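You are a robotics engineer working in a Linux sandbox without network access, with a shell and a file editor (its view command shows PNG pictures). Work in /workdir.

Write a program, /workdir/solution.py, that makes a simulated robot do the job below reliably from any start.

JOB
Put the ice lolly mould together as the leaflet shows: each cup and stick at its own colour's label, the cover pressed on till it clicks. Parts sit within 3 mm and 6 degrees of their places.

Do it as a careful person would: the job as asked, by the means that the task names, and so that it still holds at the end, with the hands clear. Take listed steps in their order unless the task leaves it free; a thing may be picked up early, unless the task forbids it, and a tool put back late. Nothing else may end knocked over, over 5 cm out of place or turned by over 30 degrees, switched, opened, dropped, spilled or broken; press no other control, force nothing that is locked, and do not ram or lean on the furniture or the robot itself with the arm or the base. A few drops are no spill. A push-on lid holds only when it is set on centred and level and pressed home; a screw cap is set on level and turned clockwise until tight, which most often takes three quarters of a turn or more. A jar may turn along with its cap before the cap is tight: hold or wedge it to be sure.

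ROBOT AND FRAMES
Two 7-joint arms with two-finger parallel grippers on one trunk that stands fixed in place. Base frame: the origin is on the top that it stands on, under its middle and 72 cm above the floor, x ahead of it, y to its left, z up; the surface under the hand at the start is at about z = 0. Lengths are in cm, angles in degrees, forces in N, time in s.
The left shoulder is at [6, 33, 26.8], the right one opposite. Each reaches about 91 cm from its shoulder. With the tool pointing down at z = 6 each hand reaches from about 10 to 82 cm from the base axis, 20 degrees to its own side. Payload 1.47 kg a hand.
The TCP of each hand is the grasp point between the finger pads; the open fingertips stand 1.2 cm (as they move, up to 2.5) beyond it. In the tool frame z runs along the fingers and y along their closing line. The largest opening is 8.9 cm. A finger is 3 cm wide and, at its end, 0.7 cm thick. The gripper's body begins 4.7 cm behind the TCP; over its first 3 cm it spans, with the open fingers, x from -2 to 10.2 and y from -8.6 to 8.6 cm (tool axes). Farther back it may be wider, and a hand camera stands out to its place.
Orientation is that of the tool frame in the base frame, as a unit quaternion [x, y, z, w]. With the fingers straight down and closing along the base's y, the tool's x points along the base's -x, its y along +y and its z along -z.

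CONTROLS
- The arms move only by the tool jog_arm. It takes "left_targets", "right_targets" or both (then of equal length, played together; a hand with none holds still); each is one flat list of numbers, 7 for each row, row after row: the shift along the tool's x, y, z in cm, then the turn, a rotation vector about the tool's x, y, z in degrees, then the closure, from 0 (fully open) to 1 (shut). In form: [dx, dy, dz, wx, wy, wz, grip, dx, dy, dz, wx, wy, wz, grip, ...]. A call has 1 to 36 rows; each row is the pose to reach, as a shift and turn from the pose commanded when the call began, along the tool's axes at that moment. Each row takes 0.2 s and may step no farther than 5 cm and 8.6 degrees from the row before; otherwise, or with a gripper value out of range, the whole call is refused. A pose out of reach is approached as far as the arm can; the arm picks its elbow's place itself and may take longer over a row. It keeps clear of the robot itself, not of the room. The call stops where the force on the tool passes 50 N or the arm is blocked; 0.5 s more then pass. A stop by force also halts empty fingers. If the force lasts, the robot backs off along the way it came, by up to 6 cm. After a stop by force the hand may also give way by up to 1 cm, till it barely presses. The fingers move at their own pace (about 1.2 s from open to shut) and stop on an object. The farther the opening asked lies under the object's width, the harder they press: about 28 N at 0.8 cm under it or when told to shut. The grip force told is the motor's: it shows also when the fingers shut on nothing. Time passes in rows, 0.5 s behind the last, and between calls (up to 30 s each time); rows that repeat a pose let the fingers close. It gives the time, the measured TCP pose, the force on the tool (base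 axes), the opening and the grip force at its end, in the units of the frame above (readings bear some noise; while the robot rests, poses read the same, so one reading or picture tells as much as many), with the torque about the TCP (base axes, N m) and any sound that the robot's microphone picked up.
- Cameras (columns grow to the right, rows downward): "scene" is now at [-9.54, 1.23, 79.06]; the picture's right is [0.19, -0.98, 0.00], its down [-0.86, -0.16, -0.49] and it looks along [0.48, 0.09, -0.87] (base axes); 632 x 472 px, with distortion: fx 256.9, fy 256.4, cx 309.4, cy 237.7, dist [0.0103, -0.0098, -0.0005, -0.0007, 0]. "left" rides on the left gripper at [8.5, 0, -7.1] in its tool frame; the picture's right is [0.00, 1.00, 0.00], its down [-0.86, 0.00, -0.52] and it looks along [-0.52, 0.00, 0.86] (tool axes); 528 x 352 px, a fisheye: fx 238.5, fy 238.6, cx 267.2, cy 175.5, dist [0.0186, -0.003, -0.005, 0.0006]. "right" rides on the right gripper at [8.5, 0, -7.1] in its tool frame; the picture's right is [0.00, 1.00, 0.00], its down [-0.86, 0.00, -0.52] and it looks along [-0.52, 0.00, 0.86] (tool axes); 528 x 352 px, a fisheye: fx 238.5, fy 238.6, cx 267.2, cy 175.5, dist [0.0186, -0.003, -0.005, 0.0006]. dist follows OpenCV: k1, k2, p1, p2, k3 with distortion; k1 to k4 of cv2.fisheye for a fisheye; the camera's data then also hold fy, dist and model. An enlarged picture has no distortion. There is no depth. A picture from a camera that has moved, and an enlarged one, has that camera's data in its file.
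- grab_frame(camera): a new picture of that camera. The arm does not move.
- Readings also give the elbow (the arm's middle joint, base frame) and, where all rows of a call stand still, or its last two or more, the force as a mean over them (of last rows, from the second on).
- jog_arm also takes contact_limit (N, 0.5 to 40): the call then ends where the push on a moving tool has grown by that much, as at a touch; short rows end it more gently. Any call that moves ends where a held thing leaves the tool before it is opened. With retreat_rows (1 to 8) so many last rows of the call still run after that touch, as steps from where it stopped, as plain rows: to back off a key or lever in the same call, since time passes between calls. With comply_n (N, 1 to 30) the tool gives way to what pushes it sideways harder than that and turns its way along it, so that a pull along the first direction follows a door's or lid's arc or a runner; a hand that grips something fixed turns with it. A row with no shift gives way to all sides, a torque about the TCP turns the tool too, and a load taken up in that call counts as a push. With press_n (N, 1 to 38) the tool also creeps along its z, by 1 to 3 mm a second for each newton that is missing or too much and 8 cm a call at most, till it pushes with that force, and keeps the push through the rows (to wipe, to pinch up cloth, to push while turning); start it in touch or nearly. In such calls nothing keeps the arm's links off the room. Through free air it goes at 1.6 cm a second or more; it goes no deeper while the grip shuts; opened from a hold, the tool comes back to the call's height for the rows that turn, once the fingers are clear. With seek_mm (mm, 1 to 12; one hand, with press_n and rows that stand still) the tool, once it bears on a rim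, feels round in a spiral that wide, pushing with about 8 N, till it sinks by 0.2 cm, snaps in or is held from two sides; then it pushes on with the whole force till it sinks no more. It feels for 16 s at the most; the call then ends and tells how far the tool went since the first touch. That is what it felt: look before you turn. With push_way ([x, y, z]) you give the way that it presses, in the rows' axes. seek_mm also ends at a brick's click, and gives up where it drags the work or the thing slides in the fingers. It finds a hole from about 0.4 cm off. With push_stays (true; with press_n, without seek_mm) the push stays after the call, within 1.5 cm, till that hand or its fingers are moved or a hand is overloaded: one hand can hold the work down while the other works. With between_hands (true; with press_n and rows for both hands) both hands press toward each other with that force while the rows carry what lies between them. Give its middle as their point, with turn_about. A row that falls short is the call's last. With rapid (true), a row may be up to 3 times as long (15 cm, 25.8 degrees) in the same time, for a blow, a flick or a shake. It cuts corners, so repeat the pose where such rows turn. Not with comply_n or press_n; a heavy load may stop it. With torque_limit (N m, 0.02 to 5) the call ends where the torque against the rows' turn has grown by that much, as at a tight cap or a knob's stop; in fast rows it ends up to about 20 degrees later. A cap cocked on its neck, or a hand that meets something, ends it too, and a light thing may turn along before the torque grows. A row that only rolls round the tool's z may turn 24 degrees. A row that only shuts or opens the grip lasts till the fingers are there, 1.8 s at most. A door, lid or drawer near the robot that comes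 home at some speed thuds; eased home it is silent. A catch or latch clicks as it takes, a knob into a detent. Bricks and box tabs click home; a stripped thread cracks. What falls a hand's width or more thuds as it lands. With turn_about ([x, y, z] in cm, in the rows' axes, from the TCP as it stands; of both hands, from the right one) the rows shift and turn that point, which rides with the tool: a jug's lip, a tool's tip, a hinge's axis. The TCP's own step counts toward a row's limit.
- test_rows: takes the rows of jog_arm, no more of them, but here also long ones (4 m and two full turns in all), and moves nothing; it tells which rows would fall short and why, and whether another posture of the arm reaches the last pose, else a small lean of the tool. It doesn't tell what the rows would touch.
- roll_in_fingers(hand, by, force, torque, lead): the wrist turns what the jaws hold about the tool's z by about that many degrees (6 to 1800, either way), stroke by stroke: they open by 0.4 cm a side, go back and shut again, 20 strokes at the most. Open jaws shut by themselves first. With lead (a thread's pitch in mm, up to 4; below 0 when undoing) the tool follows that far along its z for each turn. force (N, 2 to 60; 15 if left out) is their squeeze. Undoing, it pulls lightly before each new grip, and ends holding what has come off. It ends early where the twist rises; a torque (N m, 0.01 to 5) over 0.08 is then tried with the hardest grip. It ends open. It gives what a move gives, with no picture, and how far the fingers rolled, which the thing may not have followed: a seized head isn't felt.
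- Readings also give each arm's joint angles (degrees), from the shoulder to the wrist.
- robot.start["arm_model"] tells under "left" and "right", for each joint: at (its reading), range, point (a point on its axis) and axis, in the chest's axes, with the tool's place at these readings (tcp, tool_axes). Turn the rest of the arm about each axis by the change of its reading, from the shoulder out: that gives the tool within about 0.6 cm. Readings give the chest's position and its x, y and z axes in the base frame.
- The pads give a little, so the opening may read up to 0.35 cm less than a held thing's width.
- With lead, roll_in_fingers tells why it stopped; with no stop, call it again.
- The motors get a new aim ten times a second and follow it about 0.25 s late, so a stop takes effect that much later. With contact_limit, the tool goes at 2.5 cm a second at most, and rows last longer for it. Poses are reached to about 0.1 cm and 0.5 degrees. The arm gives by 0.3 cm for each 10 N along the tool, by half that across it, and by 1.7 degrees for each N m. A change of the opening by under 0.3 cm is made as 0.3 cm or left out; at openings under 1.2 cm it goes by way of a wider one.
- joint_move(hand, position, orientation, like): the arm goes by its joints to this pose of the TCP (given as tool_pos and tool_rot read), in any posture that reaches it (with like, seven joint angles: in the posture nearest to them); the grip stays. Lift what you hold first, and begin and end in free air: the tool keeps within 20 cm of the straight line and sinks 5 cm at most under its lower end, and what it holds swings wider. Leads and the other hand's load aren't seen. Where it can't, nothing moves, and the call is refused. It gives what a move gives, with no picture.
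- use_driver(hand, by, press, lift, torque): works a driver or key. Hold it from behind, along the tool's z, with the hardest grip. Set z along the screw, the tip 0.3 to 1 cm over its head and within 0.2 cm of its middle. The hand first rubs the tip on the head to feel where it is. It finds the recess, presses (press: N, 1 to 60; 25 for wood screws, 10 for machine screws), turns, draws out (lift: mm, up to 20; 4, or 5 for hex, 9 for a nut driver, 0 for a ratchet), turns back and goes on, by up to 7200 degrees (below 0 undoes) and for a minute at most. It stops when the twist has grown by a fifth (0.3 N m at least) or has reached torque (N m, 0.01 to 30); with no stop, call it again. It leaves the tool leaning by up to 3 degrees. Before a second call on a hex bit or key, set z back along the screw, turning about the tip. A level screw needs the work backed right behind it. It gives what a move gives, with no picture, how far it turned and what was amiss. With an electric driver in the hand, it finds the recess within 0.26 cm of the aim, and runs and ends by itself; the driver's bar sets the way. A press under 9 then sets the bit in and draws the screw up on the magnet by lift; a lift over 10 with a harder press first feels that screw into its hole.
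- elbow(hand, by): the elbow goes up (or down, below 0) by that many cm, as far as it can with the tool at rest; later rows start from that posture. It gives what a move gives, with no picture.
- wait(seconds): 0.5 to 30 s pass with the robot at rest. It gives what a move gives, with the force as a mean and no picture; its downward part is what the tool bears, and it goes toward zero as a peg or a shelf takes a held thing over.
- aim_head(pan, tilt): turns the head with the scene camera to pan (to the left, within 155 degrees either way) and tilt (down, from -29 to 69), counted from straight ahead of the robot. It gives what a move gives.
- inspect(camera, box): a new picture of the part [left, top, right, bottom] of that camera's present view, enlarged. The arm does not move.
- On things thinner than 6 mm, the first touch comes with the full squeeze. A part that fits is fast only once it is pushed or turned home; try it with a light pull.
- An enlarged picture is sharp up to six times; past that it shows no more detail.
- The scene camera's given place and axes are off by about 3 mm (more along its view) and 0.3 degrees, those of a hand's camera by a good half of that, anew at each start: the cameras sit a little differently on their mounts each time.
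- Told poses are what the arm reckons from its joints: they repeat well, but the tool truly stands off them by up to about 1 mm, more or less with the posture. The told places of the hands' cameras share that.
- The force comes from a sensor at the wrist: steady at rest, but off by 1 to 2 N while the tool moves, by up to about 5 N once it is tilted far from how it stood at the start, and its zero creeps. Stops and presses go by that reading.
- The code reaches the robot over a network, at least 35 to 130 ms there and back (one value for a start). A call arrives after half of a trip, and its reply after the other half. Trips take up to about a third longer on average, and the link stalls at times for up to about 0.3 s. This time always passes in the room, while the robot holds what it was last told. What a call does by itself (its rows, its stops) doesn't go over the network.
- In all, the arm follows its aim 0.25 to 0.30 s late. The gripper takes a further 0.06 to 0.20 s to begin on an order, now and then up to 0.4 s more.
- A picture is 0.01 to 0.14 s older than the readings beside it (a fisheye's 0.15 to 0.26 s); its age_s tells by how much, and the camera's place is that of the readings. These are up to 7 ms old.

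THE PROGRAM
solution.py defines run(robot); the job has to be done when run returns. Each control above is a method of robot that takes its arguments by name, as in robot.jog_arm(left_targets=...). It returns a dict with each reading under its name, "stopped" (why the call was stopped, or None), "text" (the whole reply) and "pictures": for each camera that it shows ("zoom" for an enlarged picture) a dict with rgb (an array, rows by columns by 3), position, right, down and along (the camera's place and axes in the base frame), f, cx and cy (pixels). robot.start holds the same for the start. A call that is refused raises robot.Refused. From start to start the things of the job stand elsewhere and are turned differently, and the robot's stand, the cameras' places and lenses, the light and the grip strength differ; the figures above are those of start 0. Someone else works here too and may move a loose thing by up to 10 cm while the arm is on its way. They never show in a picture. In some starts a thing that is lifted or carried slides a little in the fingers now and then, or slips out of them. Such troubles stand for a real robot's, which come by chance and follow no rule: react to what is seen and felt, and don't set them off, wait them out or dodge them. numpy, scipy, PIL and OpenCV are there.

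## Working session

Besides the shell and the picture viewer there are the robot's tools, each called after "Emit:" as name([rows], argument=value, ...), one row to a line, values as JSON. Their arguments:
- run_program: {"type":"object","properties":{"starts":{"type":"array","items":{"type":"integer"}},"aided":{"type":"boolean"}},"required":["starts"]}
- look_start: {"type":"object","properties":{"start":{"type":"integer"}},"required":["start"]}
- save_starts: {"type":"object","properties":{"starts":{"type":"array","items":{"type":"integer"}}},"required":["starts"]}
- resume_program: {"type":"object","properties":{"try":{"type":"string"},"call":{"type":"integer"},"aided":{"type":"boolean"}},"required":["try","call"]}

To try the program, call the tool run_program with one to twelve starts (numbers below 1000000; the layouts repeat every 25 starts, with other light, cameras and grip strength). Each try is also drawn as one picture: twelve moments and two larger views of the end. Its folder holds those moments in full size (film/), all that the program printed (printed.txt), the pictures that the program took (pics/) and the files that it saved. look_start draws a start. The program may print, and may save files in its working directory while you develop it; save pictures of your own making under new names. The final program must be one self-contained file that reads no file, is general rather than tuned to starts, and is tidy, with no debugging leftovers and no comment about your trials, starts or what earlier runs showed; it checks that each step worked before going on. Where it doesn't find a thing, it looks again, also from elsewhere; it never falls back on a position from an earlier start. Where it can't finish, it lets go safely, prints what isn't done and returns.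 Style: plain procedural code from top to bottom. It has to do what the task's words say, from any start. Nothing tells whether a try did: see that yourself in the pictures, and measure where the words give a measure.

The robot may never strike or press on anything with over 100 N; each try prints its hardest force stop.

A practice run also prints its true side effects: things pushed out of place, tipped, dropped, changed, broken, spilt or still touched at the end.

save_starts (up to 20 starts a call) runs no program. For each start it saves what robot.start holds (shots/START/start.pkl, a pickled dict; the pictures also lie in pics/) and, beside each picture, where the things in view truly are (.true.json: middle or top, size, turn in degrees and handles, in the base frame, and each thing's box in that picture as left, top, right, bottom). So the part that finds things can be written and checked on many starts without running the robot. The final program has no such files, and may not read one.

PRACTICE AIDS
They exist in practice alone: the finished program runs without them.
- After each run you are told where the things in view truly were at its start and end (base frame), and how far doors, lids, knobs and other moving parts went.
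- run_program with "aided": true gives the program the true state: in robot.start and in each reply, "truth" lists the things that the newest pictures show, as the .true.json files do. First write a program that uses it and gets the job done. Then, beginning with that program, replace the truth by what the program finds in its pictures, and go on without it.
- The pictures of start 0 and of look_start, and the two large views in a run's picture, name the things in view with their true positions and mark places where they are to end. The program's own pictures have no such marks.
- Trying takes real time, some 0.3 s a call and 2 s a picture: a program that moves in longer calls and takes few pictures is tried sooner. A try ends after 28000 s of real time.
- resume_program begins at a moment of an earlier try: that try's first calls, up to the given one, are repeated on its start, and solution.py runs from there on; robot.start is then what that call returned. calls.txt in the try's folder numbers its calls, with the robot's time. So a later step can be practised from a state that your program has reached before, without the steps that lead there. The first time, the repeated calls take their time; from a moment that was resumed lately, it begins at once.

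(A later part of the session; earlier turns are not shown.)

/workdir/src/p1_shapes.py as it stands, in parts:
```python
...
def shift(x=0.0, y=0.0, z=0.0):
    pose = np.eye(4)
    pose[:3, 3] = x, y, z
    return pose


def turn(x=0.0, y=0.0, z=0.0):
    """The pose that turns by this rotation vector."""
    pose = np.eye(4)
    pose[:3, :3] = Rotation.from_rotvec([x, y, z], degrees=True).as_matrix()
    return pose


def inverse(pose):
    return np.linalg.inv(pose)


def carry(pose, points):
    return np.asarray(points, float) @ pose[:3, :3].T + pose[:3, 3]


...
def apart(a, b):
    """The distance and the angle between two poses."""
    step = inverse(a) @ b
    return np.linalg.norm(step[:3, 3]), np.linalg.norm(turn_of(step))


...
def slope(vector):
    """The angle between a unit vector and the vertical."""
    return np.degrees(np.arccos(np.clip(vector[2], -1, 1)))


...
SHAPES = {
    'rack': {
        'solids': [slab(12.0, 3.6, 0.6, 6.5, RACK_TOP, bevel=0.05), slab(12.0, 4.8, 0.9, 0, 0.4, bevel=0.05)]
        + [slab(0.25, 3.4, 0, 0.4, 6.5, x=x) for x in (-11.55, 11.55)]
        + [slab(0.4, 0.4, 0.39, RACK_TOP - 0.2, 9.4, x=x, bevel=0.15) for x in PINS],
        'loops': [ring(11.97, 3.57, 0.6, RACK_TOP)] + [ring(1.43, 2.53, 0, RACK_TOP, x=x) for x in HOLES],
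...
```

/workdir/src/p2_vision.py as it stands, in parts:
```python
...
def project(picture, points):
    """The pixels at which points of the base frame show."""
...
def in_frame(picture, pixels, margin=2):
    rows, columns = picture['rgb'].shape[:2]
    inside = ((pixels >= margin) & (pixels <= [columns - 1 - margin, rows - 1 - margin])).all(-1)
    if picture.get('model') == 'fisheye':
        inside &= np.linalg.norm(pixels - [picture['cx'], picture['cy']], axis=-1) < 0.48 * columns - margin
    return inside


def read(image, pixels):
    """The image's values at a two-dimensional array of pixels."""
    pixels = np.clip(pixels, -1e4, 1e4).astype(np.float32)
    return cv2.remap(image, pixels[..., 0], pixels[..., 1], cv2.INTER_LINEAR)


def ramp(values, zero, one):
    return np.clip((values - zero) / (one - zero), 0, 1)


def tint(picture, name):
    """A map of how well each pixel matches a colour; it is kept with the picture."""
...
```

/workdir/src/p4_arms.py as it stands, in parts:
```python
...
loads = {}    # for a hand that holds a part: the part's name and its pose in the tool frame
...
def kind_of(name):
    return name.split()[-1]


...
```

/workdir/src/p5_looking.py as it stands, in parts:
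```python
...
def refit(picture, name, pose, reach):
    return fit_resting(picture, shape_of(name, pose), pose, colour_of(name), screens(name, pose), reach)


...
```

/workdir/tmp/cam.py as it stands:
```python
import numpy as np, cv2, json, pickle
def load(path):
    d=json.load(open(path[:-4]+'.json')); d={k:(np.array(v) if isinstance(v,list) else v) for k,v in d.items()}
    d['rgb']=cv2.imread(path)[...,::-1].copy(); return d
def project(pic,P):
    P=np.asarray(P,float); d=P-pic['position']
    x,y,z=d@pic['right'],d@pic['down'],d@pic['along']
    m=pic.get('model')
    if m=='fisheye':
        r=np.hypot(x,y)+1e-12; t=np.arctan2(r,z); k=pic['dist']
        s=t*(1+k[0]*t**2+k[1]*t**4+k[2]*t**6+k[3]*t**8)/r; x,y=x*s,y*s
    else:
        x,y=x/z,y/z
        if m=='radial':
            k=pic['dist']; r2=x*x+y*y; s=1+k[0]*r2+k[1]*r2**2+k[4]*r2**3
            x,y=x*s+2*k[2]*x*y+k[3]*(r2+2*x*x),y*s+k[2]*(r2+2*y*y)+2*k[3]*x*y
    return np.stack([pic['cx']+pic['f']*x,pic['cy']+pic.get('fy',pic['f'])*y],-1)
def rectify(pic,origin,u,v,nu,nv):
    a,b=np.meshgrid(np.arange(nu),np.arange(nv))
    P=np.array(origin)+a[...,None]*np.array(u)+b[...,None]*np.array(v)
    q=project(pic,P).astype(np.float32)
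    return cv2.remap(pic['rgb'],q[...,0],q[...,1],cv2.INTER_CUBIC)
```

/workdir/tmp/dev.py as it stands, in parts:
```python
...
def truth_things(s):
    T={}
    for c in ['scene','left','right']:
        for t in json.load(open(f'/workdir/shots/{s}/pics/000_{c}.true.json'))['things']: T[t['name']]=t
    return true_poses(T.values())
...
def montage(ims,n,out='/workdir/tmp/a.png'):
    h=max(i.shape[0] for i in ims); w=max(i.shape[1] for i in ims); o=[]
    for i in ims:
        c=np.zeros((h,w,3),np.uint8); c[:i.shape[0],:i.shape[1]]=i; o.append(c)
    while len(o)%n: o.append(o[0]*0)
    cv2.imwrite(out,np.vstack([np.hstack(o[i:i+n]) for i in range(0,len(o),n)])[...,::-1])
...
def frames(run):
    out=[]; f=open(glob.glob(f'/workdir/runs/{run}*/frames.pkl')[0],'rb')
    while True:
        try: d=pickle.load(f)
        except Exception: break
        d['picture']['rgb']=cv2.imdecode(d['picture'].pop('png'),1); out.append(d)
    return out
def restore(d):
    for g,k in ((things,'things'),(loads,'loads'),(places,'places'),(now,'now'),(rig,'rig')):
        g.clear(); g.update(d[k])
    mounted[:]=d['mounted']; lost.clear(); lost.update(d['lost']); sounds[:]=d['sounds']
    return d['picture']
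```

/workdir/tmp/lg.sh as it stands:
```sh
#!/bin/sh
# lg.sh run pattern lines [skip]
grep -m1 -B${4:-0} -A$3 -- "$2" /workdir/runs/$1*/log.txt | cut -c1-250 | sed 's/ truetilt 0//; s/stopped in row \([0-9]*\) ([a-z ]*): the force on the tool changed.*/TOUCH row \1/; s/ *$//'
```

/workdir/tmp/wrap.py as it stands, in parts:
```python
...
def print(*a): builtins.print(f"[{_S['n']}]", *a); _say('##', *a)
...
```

View /workdir/tmp/a.png

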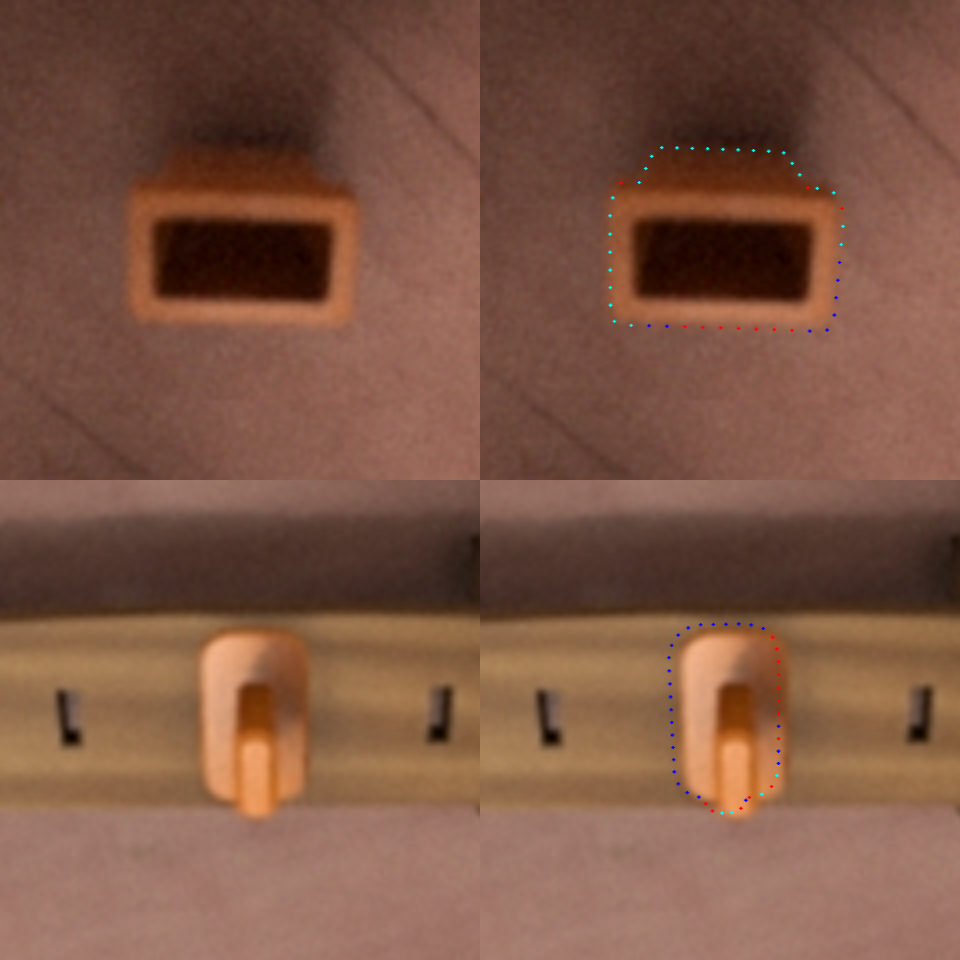

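```bash
cd /workdir && cat > tmp/t2.py <<'E'
exec(open('/workdir/tmp/dev.py').read())
base=edge_offsets
OPP={'orange':(1,-1,0),'yellow':(0,1,-1),'green':(-.5,1,-.5),'purple':(0,-1,1)}
def variant(which,lo,hi):
    def f(picture, pixels, normals, window, colour):
        steps = np.arange(-int(2.5 * window) - 4, int(2.5 * window) + 5)
        sideways = normals[:, ::-1] * [1.5, -1.5]
        lanes = [pixels[:, None] + k * sideways[:, None] + steps[:, None] * normals[:, None] for k in (-1, 0, 1)]
        rgb = picture['rgb'].astype(np.float32)
        blur = max(0.8, window / 6)
        profile = cv2.GaussianBlur(sum(read(rgb, lane) for lane in lanes) / 3, (2 * int(3 * blur) + 1, 1), blur)
        strength = np.linalg.norm(np.gradient(profile, axis=1), axis=2) * blur
        clear = strength / (strength + 5)
        if colour:
            match, gap = sum(read(tint(picture, colour), lane) for lane in lanes) / 3, int(2.5 + blur)
            g = ramp(np.roll(match, gap, 1) - np.roll(match, -gap, 1), 0.05, 0.5)
            if colour in which:
                o=profile@np.array(OPP[colour],np.float32)
                g=np.maximum(g,0.8*ramp(np.roll(o,gap,1)-np.roll(o,-gap,1),lo,hi))
            clear *= g
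        clear *= (strength >= np.roll(strength, 1, 1)) & (strength > np.roll(strength, -1, 1))
        best = 3 + np.argmax((clear * np.exp(-0.5 * (steps / window) ** 2))[:, 3:-3], 1)
        rows = np.arange(len(pixels))
        before, peak, after = (strength[rows, best + k] for k in (-1, 0, 1))
        fraction = np.clip(0.5 * (after - before) / (2 * peak - before - after + 1e-6), -0.5, 0.5)
        return steps[best] + fraction, clear[rows, best]
    return f
V={'base':base,'or':variant(['orange'],3,12),'all':variant(list(OPP),3,12)}
rng=np.random.default_rng(0); R={}
for run in ['012_start%d'%k for k in range(1,9)]+['011_start0']:
    F=frames(run); seen=set()
    for i,d in enumerate(F):
        if d['camera']=='scene': continue
        p=restore(d)
        for name,t in d['truth'].items():
            if kind_of(name) not in('cup','stick') or name in mounted or name in [l[0] for l in loads.values()] or slope(t[:3,2])>5: continue
            dist=np.linalg.norm(t[:3,3]-p['position'])
            if dist>38 or not in_frame(p,project(p,carry(t,[0,0,6])),30): continue
            key=(name,tuple(p['position'].round()),round(p['f']))
            if key in seen: continue
            seen.add(key)
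            st=shift(*rng.normal(size=2)*.3)@t@turn(z=rng.normal()*3)
            for v,f in V.items():
                edge_offsets=f
                pose,sh=refit(p,name,st,1.0)
                R.setdefault((name,'zoom' if p['f']>240 else 'wide'),{}).setdefault(v,[]).append((sh,*apart(pose,t),run,i+1))
for k in sorted(R):
    print(k,len(R[k]['base']))
    for v in V:
        a=np.array([r[:3] for r in R[k][v]]); ok=a[:,0]>0
        print('   ',v,'share',np.percentile(a[ok,0],[0,10,50]).round(2),'dist',np.percentile(a[ok,1],[50,90,100]).round(2),'ang',np.percentile(a[ok,2],[50,90,100]).round(1), [r[3:] for r in R[k][v] if 0<r[0]<.6][:4])
E
time python tmp/t2.py
```

```text
('green cup', 'wide') 23
    base share [0.65 0.73 0.89] dist [0.21 0.33 0.35] ang [0.4 1.  1.5] []
    or share [0.65 0.73 0.89] dist [0.21 0.33 0.35] ang [0.4 1.  1.5] []
    all share [0.81 0.88 0.98] dist [0.21 0.33 0.34] ang [0.4 1.  1.5] []
('green cup', 'zoom') 35
    base share [0.39 0.65 0.92] dist [0.24 0.39 0.62] ang [0.4 5.2 9.2] [('012_start3', 12), ('012_start3', 17), ('012_start7', 11)]
    or share [0.39 0.65 0.92] dist [0.24 0.39 0.62] ang [0.4 5.2 9.2] [('012_start3', 12), ('012_start3', 17), ('012_start7', 11)]
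    all share [0.74 0.87 0.95] dist [0.23 0.3  0.38] ang [0.4 1.  2.3] []
('green stick', 'wide') 21
    base share [0.73 0.85 0.98] dist [0.18 0.37 0.4 ] ang [0.9 1.9 3.1] []
    or share [0.73 0.85 0.98] dist [0.18 0.37 0.4 ] ang [0.9 1.9 3.1] []
    all share [0.73 0.83 0.98] dist [0.18 0.38 0.4 ] ang [0.9 1.9 3.1] []
('green stick', 'zoom') 19
    base share [0.75 0.81 0.96] dist [0.2  0.31 0.36] ang [0.4 1.1 6.3] []
    or share [0.75 0.81 0.96] dist [0.2  0.31 0.36] ang [0.4 1.1 6.3] []
    all share [0.8  0.83 0.97] dist [0.2  0.31 0.35] ang [0.4 1.1 6.3] []
('orange cup', 'wide') 29
    base share [0.33 0.73 0.95] dist [0.24 0.36 1.03] ang [0.7 1.7 2. ] [('012_start2', 11), ('012_start3', 25), ('012_start7', 7)]
    or share [0.52 0.83 0.97] dist [0.24 0.34 0.72] ang [0.6 1.7 2. ] [('012_start3', 25)]
    all share [0.52 0.83 0.97] dist [0.24 0.34 0.72] ang [0.6 1.7 2. ] [('012_start3', 25)]
('orange cup', 'zoom') 21
    base share [0.83 0.84 0.97] dist [0.25 0.32 0.33] ang [0.3 0.9 2.1] []
    or share [0.83 0.91 0.98] dist [0.25 0.32 0.33] ang [0.3 0.9 2.1] []
    all share [0.83 0.91 0.98] dist [0.25 0.32 0.33] ang [0.3 0.9 2.1] []
('orange stick', 'wide') 28
    base share [0.17 0.29 0.92] dist [0.23 0.61 1.51] ang [ 2.2 12.  42.5] [('012_start2', 54), ('012_start2', 62), ('012_start2', 66), ('012_start2', 90)]
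    or share [0.74 0.78 0.93] dist [0.25 0.37 0.62] ang [1.6 3.4 9.6] []
    all share [0.74 0.78 0.93] dist [0.25 0.37 0.62] ang [1.6 3.4 9.6] []
('orange stick', 'zoom') 9
    base share [0.74 0.86 0.96] dist [0.19 0.31 0.36] ang [0.2 0.9 1.4] []
    or share [0.8  0.83 0.96] dist [0.22 0.29 0.31] ang [ 0.2  4.4 10.1] []
    all share [0.8  0.83 0.96] dist [0.22 0.29 0.31] ang [ 0.2  4.4 10.1] []
('purple cup', 'wide') 15
    base share [0.61 0.66 0.84] dist [0.18 0.28 0.33] ang [0.3 1.3 1.7] []
    or share [0.61 0.66 0.84] dist [0.18 0.28 0.33] ang [0.3 1.3 1.7] []
    all share [0.83 0.85 0.93] dist [0.17 0.28 0.32] ang [0.3 1.3 1.7] []
('purple cup', 'zoom') 21
    base share [0.59 0.62 0.88] dist [0.22 0.32 0.4 ] ang [0.3 0.8 1. ] [('012_start1', 12)]
    or share [0.59 0.62 0.88] dist [0.22 0.32 0.4 ] ang [0.3 0.8 1. ] [('012_start1', 12)]
    all share [0.61 0.84 0.97] dist [0.22 0.32 0.33] ang [0.2 0.6 1. ] []
('purple stick', 'wide') 8
    base share [0.81 0.93 0.98] dist [0.08 0.2  0.21] ang [0.5 1.2 1.4] []
    or share [0.81 0.93 0.98] dist [0.08 0.2  0.21] ang [0.5 1.2 1.4] []
    all share [0.98 0.98 0.99] dist [0.08 0.21 0.28] ang [0.7 1.4 1.4] []
('purple stick', 'zoom') 10
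    base share [0.8  0.81 0.95] dist [0.09 0.19 0.21] ang [0.2 0.5 0.5] []
    or share [0.8  0.81 0.95] dist [0.09 0.19 0.21] ang [0.2 0.5 0.5] []
    all share [0.81 0.82 0.97] dist [0.09 0.18 0.21] ang [0.2 0.4 0.5] []
('yellow cup', 'wide') 9
    base share [0.74 0.77 0.78] dist [0.12 0.29 0.31] ang [0.2 0.3 0.4] []
    or share [0.74 0.77 0.78] dist [0.12 0.29 0.31] ang [0.2 0.3 0.4] []
    all share [0.96 0.96 1.  ] dist [0.13 0.29 0.31] ang [0.2 0.4 0.5] []
('yellow cup', 'zoom') 18
    base share [0.69 0.79 0.96] dist [0.22 0.31 0.34] ang [0.3 0.6 0.6] []
    or share [0.69 0.79 0.96] dist [0.22 0.31 0.34] ang [0.3 0.6 0.6] []
    all share [0.83 0.91 0.98] dist [0.22 0.31 0.34] ang [0.3 0.6 0.6] []
('yellow stick', 'wide') 11
    base share [0.82 0.89 0.99] dist [0.17 0.3  0.33] ang [1.6 2.3 3.5] []
    or share [0.82 0.89 0.99] dist [0.17 0.3  0.33] ang [1.6 2.3 3.5] []
    all share [0.78 0.88 0.99] dist [0.17 0.3  0.33] ang [1.5 2.4 3.5] []
('yellow stick', 'zoom') 21
    base share [0.81 0.87 0.97] dist [0.22 0.36 0.53] ang [0.3 0.5 0.5] []
    or share [0.81 0.87 0.97] dist [0.22 0.36 0.53] ang [0.3 0.5 0.5] []
    all share [0.86 0.89 0.97] dist [0.22 0.36 0.53] ang [0.3 0.5 0.5] []
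real	0m29.512s
user	0m29.483s
sys	0m0.272s
```

```bash
cd /workdir && tmp/lg.sh 012_start6 "met something" 1 14; ls runs/012_start6*; sed -n 150,160p runs/012_start6*/calls.txt | cut -c1-300; tmp/lg.sh 012_start5 "joint_move was refused" 22 10
```

```text
146 t258 joint_move left (30.18 12.66 61.08 yaw 61.3 tilt 180.0) w 7.43 F [0.0, -0.1, 0.1] q [40, 0, 0, 45, 0, 135, 101] dq 0
147 t260 joint_move right (34.27 -21.50 66.38 yaw -74.4 tilt 161.2) w 6.51 F [-0.7, 0.3, 0.4] q [14, -13, 4, 55, 4, 120, 95] dq 1
148 t262 joint_move right (23.69 1.76 52.78 yaw -22.4 tilt 171.7) w 6.51 F [0.4, 0.3, -0.2] q [49, -11, 8, 80, 7, 105, 82] dq 2
149 t263 joint_move right (51.44 -9.14 50.61 yaw -47.8 tilt 167.1) w 6.51 F [-0.2, 0.4, 0.1] q [32, 5, -6, 68, 2, 94, 75] dq 3 off [ 0.04 -0.13 -0.09] [ 0.1  0.3 -0.1]
150 t265 joint_move right (40.00 13.73 26.90 yaw -2.6 tilt 176.8) w 6.51 F [-0.2, 0.1, 0.1] q [56, 18, -2, 89, 1, 71, 56] dq 2 off [ 0.11 -0.12  0.06] [0.1 0.1 0.2]
151 t267 joint_move right (15.07 20.99 16.57 yaw 37.9 tilt 179.8) w 6.51 F [-0.3, -0.2, 0.2] q [78, 18, 3, 104, -1, 57, 44] dq 2
152 t269 jog_arm right (15.00 21.07 16.52 yaw 37.9 tilt 179.8) w 7.64 F [0.0, 0.1, 0.1] q [78, 18, 3, 104, -1, 57, 44]
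153 picture #40 right wide f 238
      locate cover (14.71 20.36 0.01 yaw -142.4 tilt 0.0) share 0.86 err -0.09 -0.24 0.01 ang 0.4 0.3s
154 t270 jog_arm right (14.68 20.38 12.97 yaw 37.4 tilt 179.8) w 7.64 F [0.0, 0.2, 0.2] q [78, 20, 3, 108, -2, 52, 44]
155 picture #41 right zoom f 388
      refit cover (14.76 20.31 0.09 yaw -142.4 tilt 0.0) share 0.92 moved 0.10 0.0 err -0.04 -0.29 0.09 ang 0.4
156 t271 jog_arm right (14.68 20.32 13.00 yaw 37.4 tilt 179.9) w 7.64 F [-0.1, 0.1, 0.0] q [78, 20, 3, 109, -2, 52, 44]
157 t276 jog_arm right (14.76 20.34 3.68 yaw 37.4 tilt 179.8) w 7.64 F [-0.2, 0.2, 0.1] q [77, 29, 4, 112, -3, 40, 45] guarded off [-0.    0.03  0.63] [-0.2 -0.1 -0.1]
## Trying again: the fingers met something on their way to the cover.
158 t278 jog_arm right (14.74 20.28 16.88 yaw 37.4 tilt 179.9) w 7.64 F [-0.1, 0.1, -0.2] q [76, 17, 5, 106, -2, 58, 45]  off [-0.02 -0.06  0.65] [ 0.1  0.  -0. ]
calls.txt
film
film.png
frames.pkl
log.txt
pics
printed.txt
solution.py
start.pkl
150 265.3 s joint_move
151 266.6 s joint_move
152 268.6 s jog_arm
153 268.7 s grab_frame
154 270.0 s jog_arm
155 270.1 s inspect
156 271.0 s jog_arm
157 275.6 s jog_arm
158 277.7 s jog_arm
159 280.2 s joint_move
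160 281.2 s jog_arm
      locate purple stick (30.21 -30.02 2.70 yaw -29.5 tilt 104.3) share 0.93 err -0.21 -0.11 -0.03 ang 0.6 truetilt 104 0.4s
210 t346 jog_arm left (32.35 -31.23 13.09 yaw -29.5 tilt 179.9) w 3.33 F [0.1, 0.0, 0.4] q [67, 54, 2, 52, -2, 74, 39]
211 picture #55 left zoom f 890
      refit purple stick (30.19 -30.05 2.70 yaw -29.3 tilt 104.3) share 0.85 moved 0.03 0.1 err -0.23 -0.13 -0.04 ang 0.5 truetilt 104
212 t347 jog_arm left (32.24 -31.22 13.13 yaw -29.5 tilt 179.9) w 3.33 F [0.0, -0.1, 0.2] q [67, 54, 2, 52, -2, 74, 39]
213 t352 jog_arm left (32.27 -31.21 3.26 yaw -29.5 tilt 179.9) w 3.33 F [-0.1, -0.2, 0.1] q [66, 60, 2, 58, -2, 62, 39] guarded
214 t353 jog_arm left (32.27 -31.22 3.27 yaw -29.5 tilt 179.9) w 1.27 F [0.0, 0.0, 0.1] q [66, 60, 2, 58, -2, 62, 39]
215 t356 jog_arm left (32.33 -31.20 17.93 yaw -29.5 tilt 179.9) w 1.27 F [0.0, 0.0, -0.2] q [67, 54, 3, 44, -2, 82, 39]
--- hand_over left
216 t360 joint_move left (32.80 -9.35 27.25 yaw -7.2 tilt 114.0) w 1.27 F [0.4, -1.4, 0.0] q [89, 50, -23, 56, -31, 123, 71] dq 2
## Trying again: joint_move was refused: it found no way there; nothing moved.
--- mount purple stick
--- hand_over left
218 t363 joint_move left (32.46 0.82 25.76 yaw 78.8 tilt 92.1) w 1.27 F [0.7, -1.8, 0.4] q [94, 53, -36, 74, -30, 130, 128] dq 0
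219 t365 jog_arm right (23.74 -33.00 73.94 yaw 12.8 tilt 149.9) w 3.0 F [0.3, -0.8, -0.6] q [6, -15, 0, 31, -4, 135, -9]
220 t368 joint_move right (2.42 -13.94 71.67 yaw 31.0 tilt 154.0) w 3.0 F [-1.2, -0.5, -1.1] q [38, -22, 20, 38, 20, 135, 42] dq 1
221 t369 joint_move right (16.90 3.89 57.43 yaw 13.3 tilt 169.7) w 3.0 F [0.7, 0.0, 0.1] q [44, -2, 21, 59, 12, 119, 58] dq 4
222 t371 joint_move right (27.95 6.73 48.61 yaw -13.7 tilt 176.2) w 3.0 F [0.0, 0.0, 0.2] q [41, 1, 19, 73, 2, 103, 74] dq 7
223 t372 joint_move right (33.10 5.71 38.41 yaw -7.0 tilt 163.8) w 3.0 F [1.3, 0.2, 0.8] q [54, 15, 6, 71, -8, 109, 66] dq 2
224 picture #56 right zoom f 595
      fit purple (32.71 1.12 23.26 yaw -97.0 tilt 16.7) share 1.00 step [ 0.14  0.21 -0.12] [ 0.3 -0.3  0.1] err 0.14 -0.39 -0.13 ang 32.7 truetilt 16
      fit purple (32.74 1.12 23.27 yaw -97.0 tilt 16.7) share 1.00 step [0.   0.03 0.01] [ 0.2 -0.   0. ] err 0.15 -0.39 -0.12 ang 32.7 truetilt 16
225 t373 jog_arm right (33.09 4.73 35.37 yaw -7.0 tilt 163.3) w 3.0 F [1.3, 0.0, 1.1] q [53, 11, 6, 81, -8, 103, 66]
226 t375 jog_arm right (32.98 3.61 31.56 yaw -7.2 tilt 163.3) w 3.0 F [1.2, 0.0, 1.0] q [52, 8, 6, 91, -8, 96, 66] guarded
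227 t377 jog_arm right (32.97 3.64 31.56 yaw -7.0 tilt 163.4) w 1.0 F [1.4, 0.7, 0.7] q [52, 8, 6, 91, -8, 96, 66]
228 t379 jog_arm left (32.46 0.81 25.77 yaw 78.3 tilt 92.0) w 3.27 F [0.6, -1.9, 0.6] q [94, 53, -36, 74, -30, 130, 128]
229 t380 jog_arm left (31.69 -5.17 25.96 yaw 77.5 tilt 92.2) w 3.27 F [0.6, -1.7, 0.5] q [88, 69, -36, 44, -31, 142, 118]
--- put_in right
## Trying again: the left arm finds no free way.
--- mount purple stick
--- put_in right
## Trying again: the left arm finds no free way.
--- mount purple stick
```

```bash
cd /workdir && cat > solution.py <<'E'
import numpy as np
def run(robot):
    rows=[[0,0,k*1.0,0,0,0,0.15] for k in range(1,12)]
    r=robot.test_rows(right_targets=np.ravel(rows).tolist())
    print(r['text']); print(r.keys())
    r=robot.jog_arm(right_targets=np.ravel([[0,0,k*.5,0,0,0,0.15] for k in range(1,21)]).tolist(),contact_limit=3)
    print(r['text'])
    r=robot.jog_arm(right_targets=[0,0,.5,0,0,0,0.15])
    print(r['text'])
E
```

```text
(no output)
```

Emit:
resume_program(try="012_start6", call=156, aided=true)

```text
start 6: the program ran to its end; ended at 277 s after 3 calls; force stops 0; side effects: none; picture: runs/013_start6/film.png
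truly, at the start (base frame, cm): ice lolly rack middle [28.4, -8.1, 4.7], turned -137.0 degrees; orange lolly cup middle [42.8, 30.9, 3.8], turned -103.0 degrees; orange lolly stick middle [4.3, -13.7, 5.2], turned -139.0 degrees; green lolly cup middle [42.6, 7.3, 3.8], turned 42.0 degrees; green lolly stick middle [11.9, -7.2, 5.2], turned -139.0 degrees; purple lolly cup middle [36.3, 22.5, 3.8], turned -175.0 degrees; yellow lolly cup middle [47.2, 19.7, 3.8], turned 41.0 degrees; yellow lolly stick middle [8.1, -10.5, 5.2], turned -139.0 degrees; lolly mould cover middle [14.8, 20.6, 1.0], turned 38.0 degrees; leaflet middle [45.7, -15.1, 13.3], turned -136.0 degrees; wooden drying stand middle [6.2, -12.1, 2.9], turned -139.0 degrees
truly, at the end (base frame, cm): ice lolly rack middle [28.2, -8.3, 4.7], turned -137.0 degrees; orange lolly cup middle [33.2, -3.7, 4.6], turned -137.0 degrees; orange lolly stick middle [4.3, -13.7, 5.2], turned -139.0 degrees; green lolly cup middle [29.9, -6.8, 4.6], turned 43.0 degrees; green lolly stick middle [11.9, -7.2, 5.2], turned -139.0 degrees; purple lolly cup middle [26.5, -9.8, 4.6], turned -137.0 degrees; purple lolly stick middle [0.5, -17.0, 5.2], turned -139.0 degrees; yellow lolly cup middle [23.1, -13.0, 4.6], turned -137.0 degrees; yellow lolly stick middle [8.1, -10.5, 5.2], turned -139.0 degrees; lolly mould cover middle [14.8, 20.6, 1.0], turned 38.0 degrees; wooden drying stand middle [6.2, -12.1, 2.9], turned -139.0 degrees
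right hand would fall short: row 10, 11 (row 10: the arm would meet the robot's body; short by 0.7 cm and 0.0 degrees; no clear posture reaches the last pose from here; it does with the tool turned by [12.0, 9.0, 0.0] degrees about the base axes)
dict_keys(['stopped', 'text', 'right hand would fall short', 'truth', 'pictures'])
time_s: 275.8
left_tool_pos: [30.16, 12.7, 61.13]
left_tool_rot: [0.859, 0.513, 0.0, 0.0]
left_wrist_force: [0.2, 0.1, 0.1]
left_torque: [-0.02, 0.02, -0.01]
left_grip_width: 7.43
left_gripper_force: 0.0
left_joint angles: [40.1, 0.0, -0.1, 45.0, 0.0, 135.0, 101.8]
left_elbow: [10.0, 29.59, 56.09]
right_tool_pos: [14.78, 20.34, 3.72]
right_tool_rot: [0.947, 0.321, 0.001, 0.001]
right_wrist_force: [-0.1, 0.2, 0.0]
right_torque: [-0.04, -0.03, 0.01]
right_grip_width: 7.64
right_gripper_force: 0.0
right_joint angles: [77.4, 28.9, 3.5, 111.7, -2.9, 39.6, 45.3]
right_elbow: [9.81, -14.6, 49.91]
right hand out of reach, approached as far as the arm can: row 20 (row 20: the arm would meet the robot's body; short by 0.8 cm and 0.0 degrees)
right joints allow a turn about the tool's z of: [0.0, -50.0]
chest position: [0.0, -0.0, 26.79]
chest axes: [[1.0, 0.0, 0.0], [0.0, 1.0, 0.0], [0.0, 0.0, 1.0]]
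head pan, tilt: [1.4, 66.8]
time_s: 276.6
left_tool_pos: [30.16, 12.7, 61.13]
left_tool_rot: [0.859, 0.513, 0.0, 0.0]
left_wrist_force: [0.3, 0.1, 0.2]
left_torque: [-0.03, 0.02, 0.0]
left_grip_width: 7.43
left_gripper_force: 0.0
left_joint angles: [40.1, 0.0, -0.1, 45.0, 0.0, 135.0, 101.8]
left_elbow: [10.0, 29.59, 56.09]
right_tool_pos: [14.78, 20.34, 3.74]
right_tool_rot: [0.947, 0.321, 0.001, 0.001]
right_wrist_force: [-0.1, 0.0, 0.0]
right_torque: [-0.02, -0.02, 0.01]
right_grip_width: 7.64
right_gripper_force: 0.0
right_joint angles: [77.4, 28.9, 3.5, 111.7, -2.9, 39.6, 45.3]
right_elbow: [9.81, -14.6, 49.91]
right hand out of reach, approached as far as the arm can: row 1 (row 1: the arm would meet the robot's body; short by 0.5 cm and 0.0 degrees)
right joints allow a turn about the tool's z of: [0.0, -50.0]
chest position: [0.0, -0.0, 26.79]
chest axes: [[1.0, 0.0, 0.0], [0.0, 1.0, 0.0], [0.0, 0.0, 1.0]]
head pan, tilt: [1.4, 66.8]
```

```bash
cd /workdir && cat > tmp/t1.py <<'E'
exec(open('/workdir/tmp/dev.py').read())
np.set_printoptions(precision=2,suppress=True)
for s in range(25):
    T=truth_things(s)
    for n,p in T.items():
        if kind_of(n)=='stick' and slope(p[:3,2])>30:
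            ends=carry(p,[[0,0,0],[0,0,5.4],[0,0,9.2]])
            g={}
            for m,q in T.items():
                if m in(n,) or kind_of(m) in ('stick',): continue
                for c,h in SHAPES[kind_of(m)]['blocks']:
                    b=np.abs(carry(inverse(q@c),carry(p,[[0,0,2.5]])))-h
                    g[m]=min(g.get(m,99),np.linalg.norm(np.maximum(b,0)))
            m=min(g,key=g.get)
            print(s,n,p[:2,3],'near',m,round(g[m],1),'in its frame',carry(inverse(T[m]),ends)[:,:2].ravel())
F=frames('012_start8'); 
ims=[d['picture']['rgb'] for d in F[-9:]]
montage(ims,3)
E
python tmp/t1.py
```

```text
0 green stick [30.14 -6.1 ] near cover 14.3 in its frame [-21.46 -14.12 -24.    -9.53 -25.79  -6.31]
1 purple stick [ 53.19 -30.14] near wood stand 11.4 in its frame [16.38 14.1  20.14 10.46 22.8   7.89]
2 green stick [32.82 -4.9 ] near cover 7.5 in its frame [16.02  6.9  21.08  5.54 24.64  4.59]
5 purple stick [ 30.4  -29.94] near wood stand 9.2 in its frame [17.94 -9.1  20.48 -4.52 22.26 -1.3 ]
7 purple stick [ 34.67 -25.66] near wood stand 8.8 in its frame [ 10.84 -10.63  13.99 -14.81  16.21 -17.76]
8 green stick [42.86  1.4 ] near rack 3.6 in its frame [15.6   3.36 15.6  -1.88 15.6  -5.56]
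9 purple stick [ 23.3  -40.47] near wood stand 16.1 in its frame [  2.24 -20.24  -2.06 -17.24  -5.08 -15.12]
11 purple stick [ 56.77 -25.38] near wood stand 12.9 in its frame [ 9.83 17.72 14.65 15.67 18.05 14.23]
13 purple stick [ 32.98 -51.36] near wood stand 7.7 in its frame [16.98 11.64 12.85  8.41  9.94  6.14]
16 purple stick [ 28.59 -32.9 ] near wood stand 6.8 in its frame [ 15.9  -10.91  15.08  -5.73  14.5   -2.09]
17 purple stick [ 58.06 -35.53] near wood stand 9.9 in its frame [19.39 11.98 17.68  7.02 16.48  3.54]
19 orange stick [ 27.27 -31.56] near wood stand 11.1 in its frame [ -5.62 -16.18  -3.24 -11.52  -1.57  -8.23]
19 purple stick [ 49.95 -52.99] near wood stand 10.8 in its frame [ 22.28  -2.21  20.06  -6.95  18.51 -10.3 ]
20 purple stick [ 32.35 -46.61] near wood stand 5.6 in its frame [17.03  0.94 14.98  5.77 13.54  9.16]
21 purple stick [ 47.04 -30.44] near wood stand 10.5 in its frame [21.8   1.26 19.93  6.15 18.6   9.59]
22 orange stick [ 19.63 -32.87] near wood stand 15.2 in its frame [ -0.23 -20.19   2.23 -15.56   3.96 -12.3 ]
23 purple stick [ 37.02 -25.75] near wood stand 7.1 in its frame [ 15.94  -4.04  18.56  -8.58  20.41 -11.77]
24 purple stick [ 25.38 -36.52] near wood stand 10.5 in its frame [ 19.45 -12.84  17.83  -7.86  16.69  -4.35]
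```

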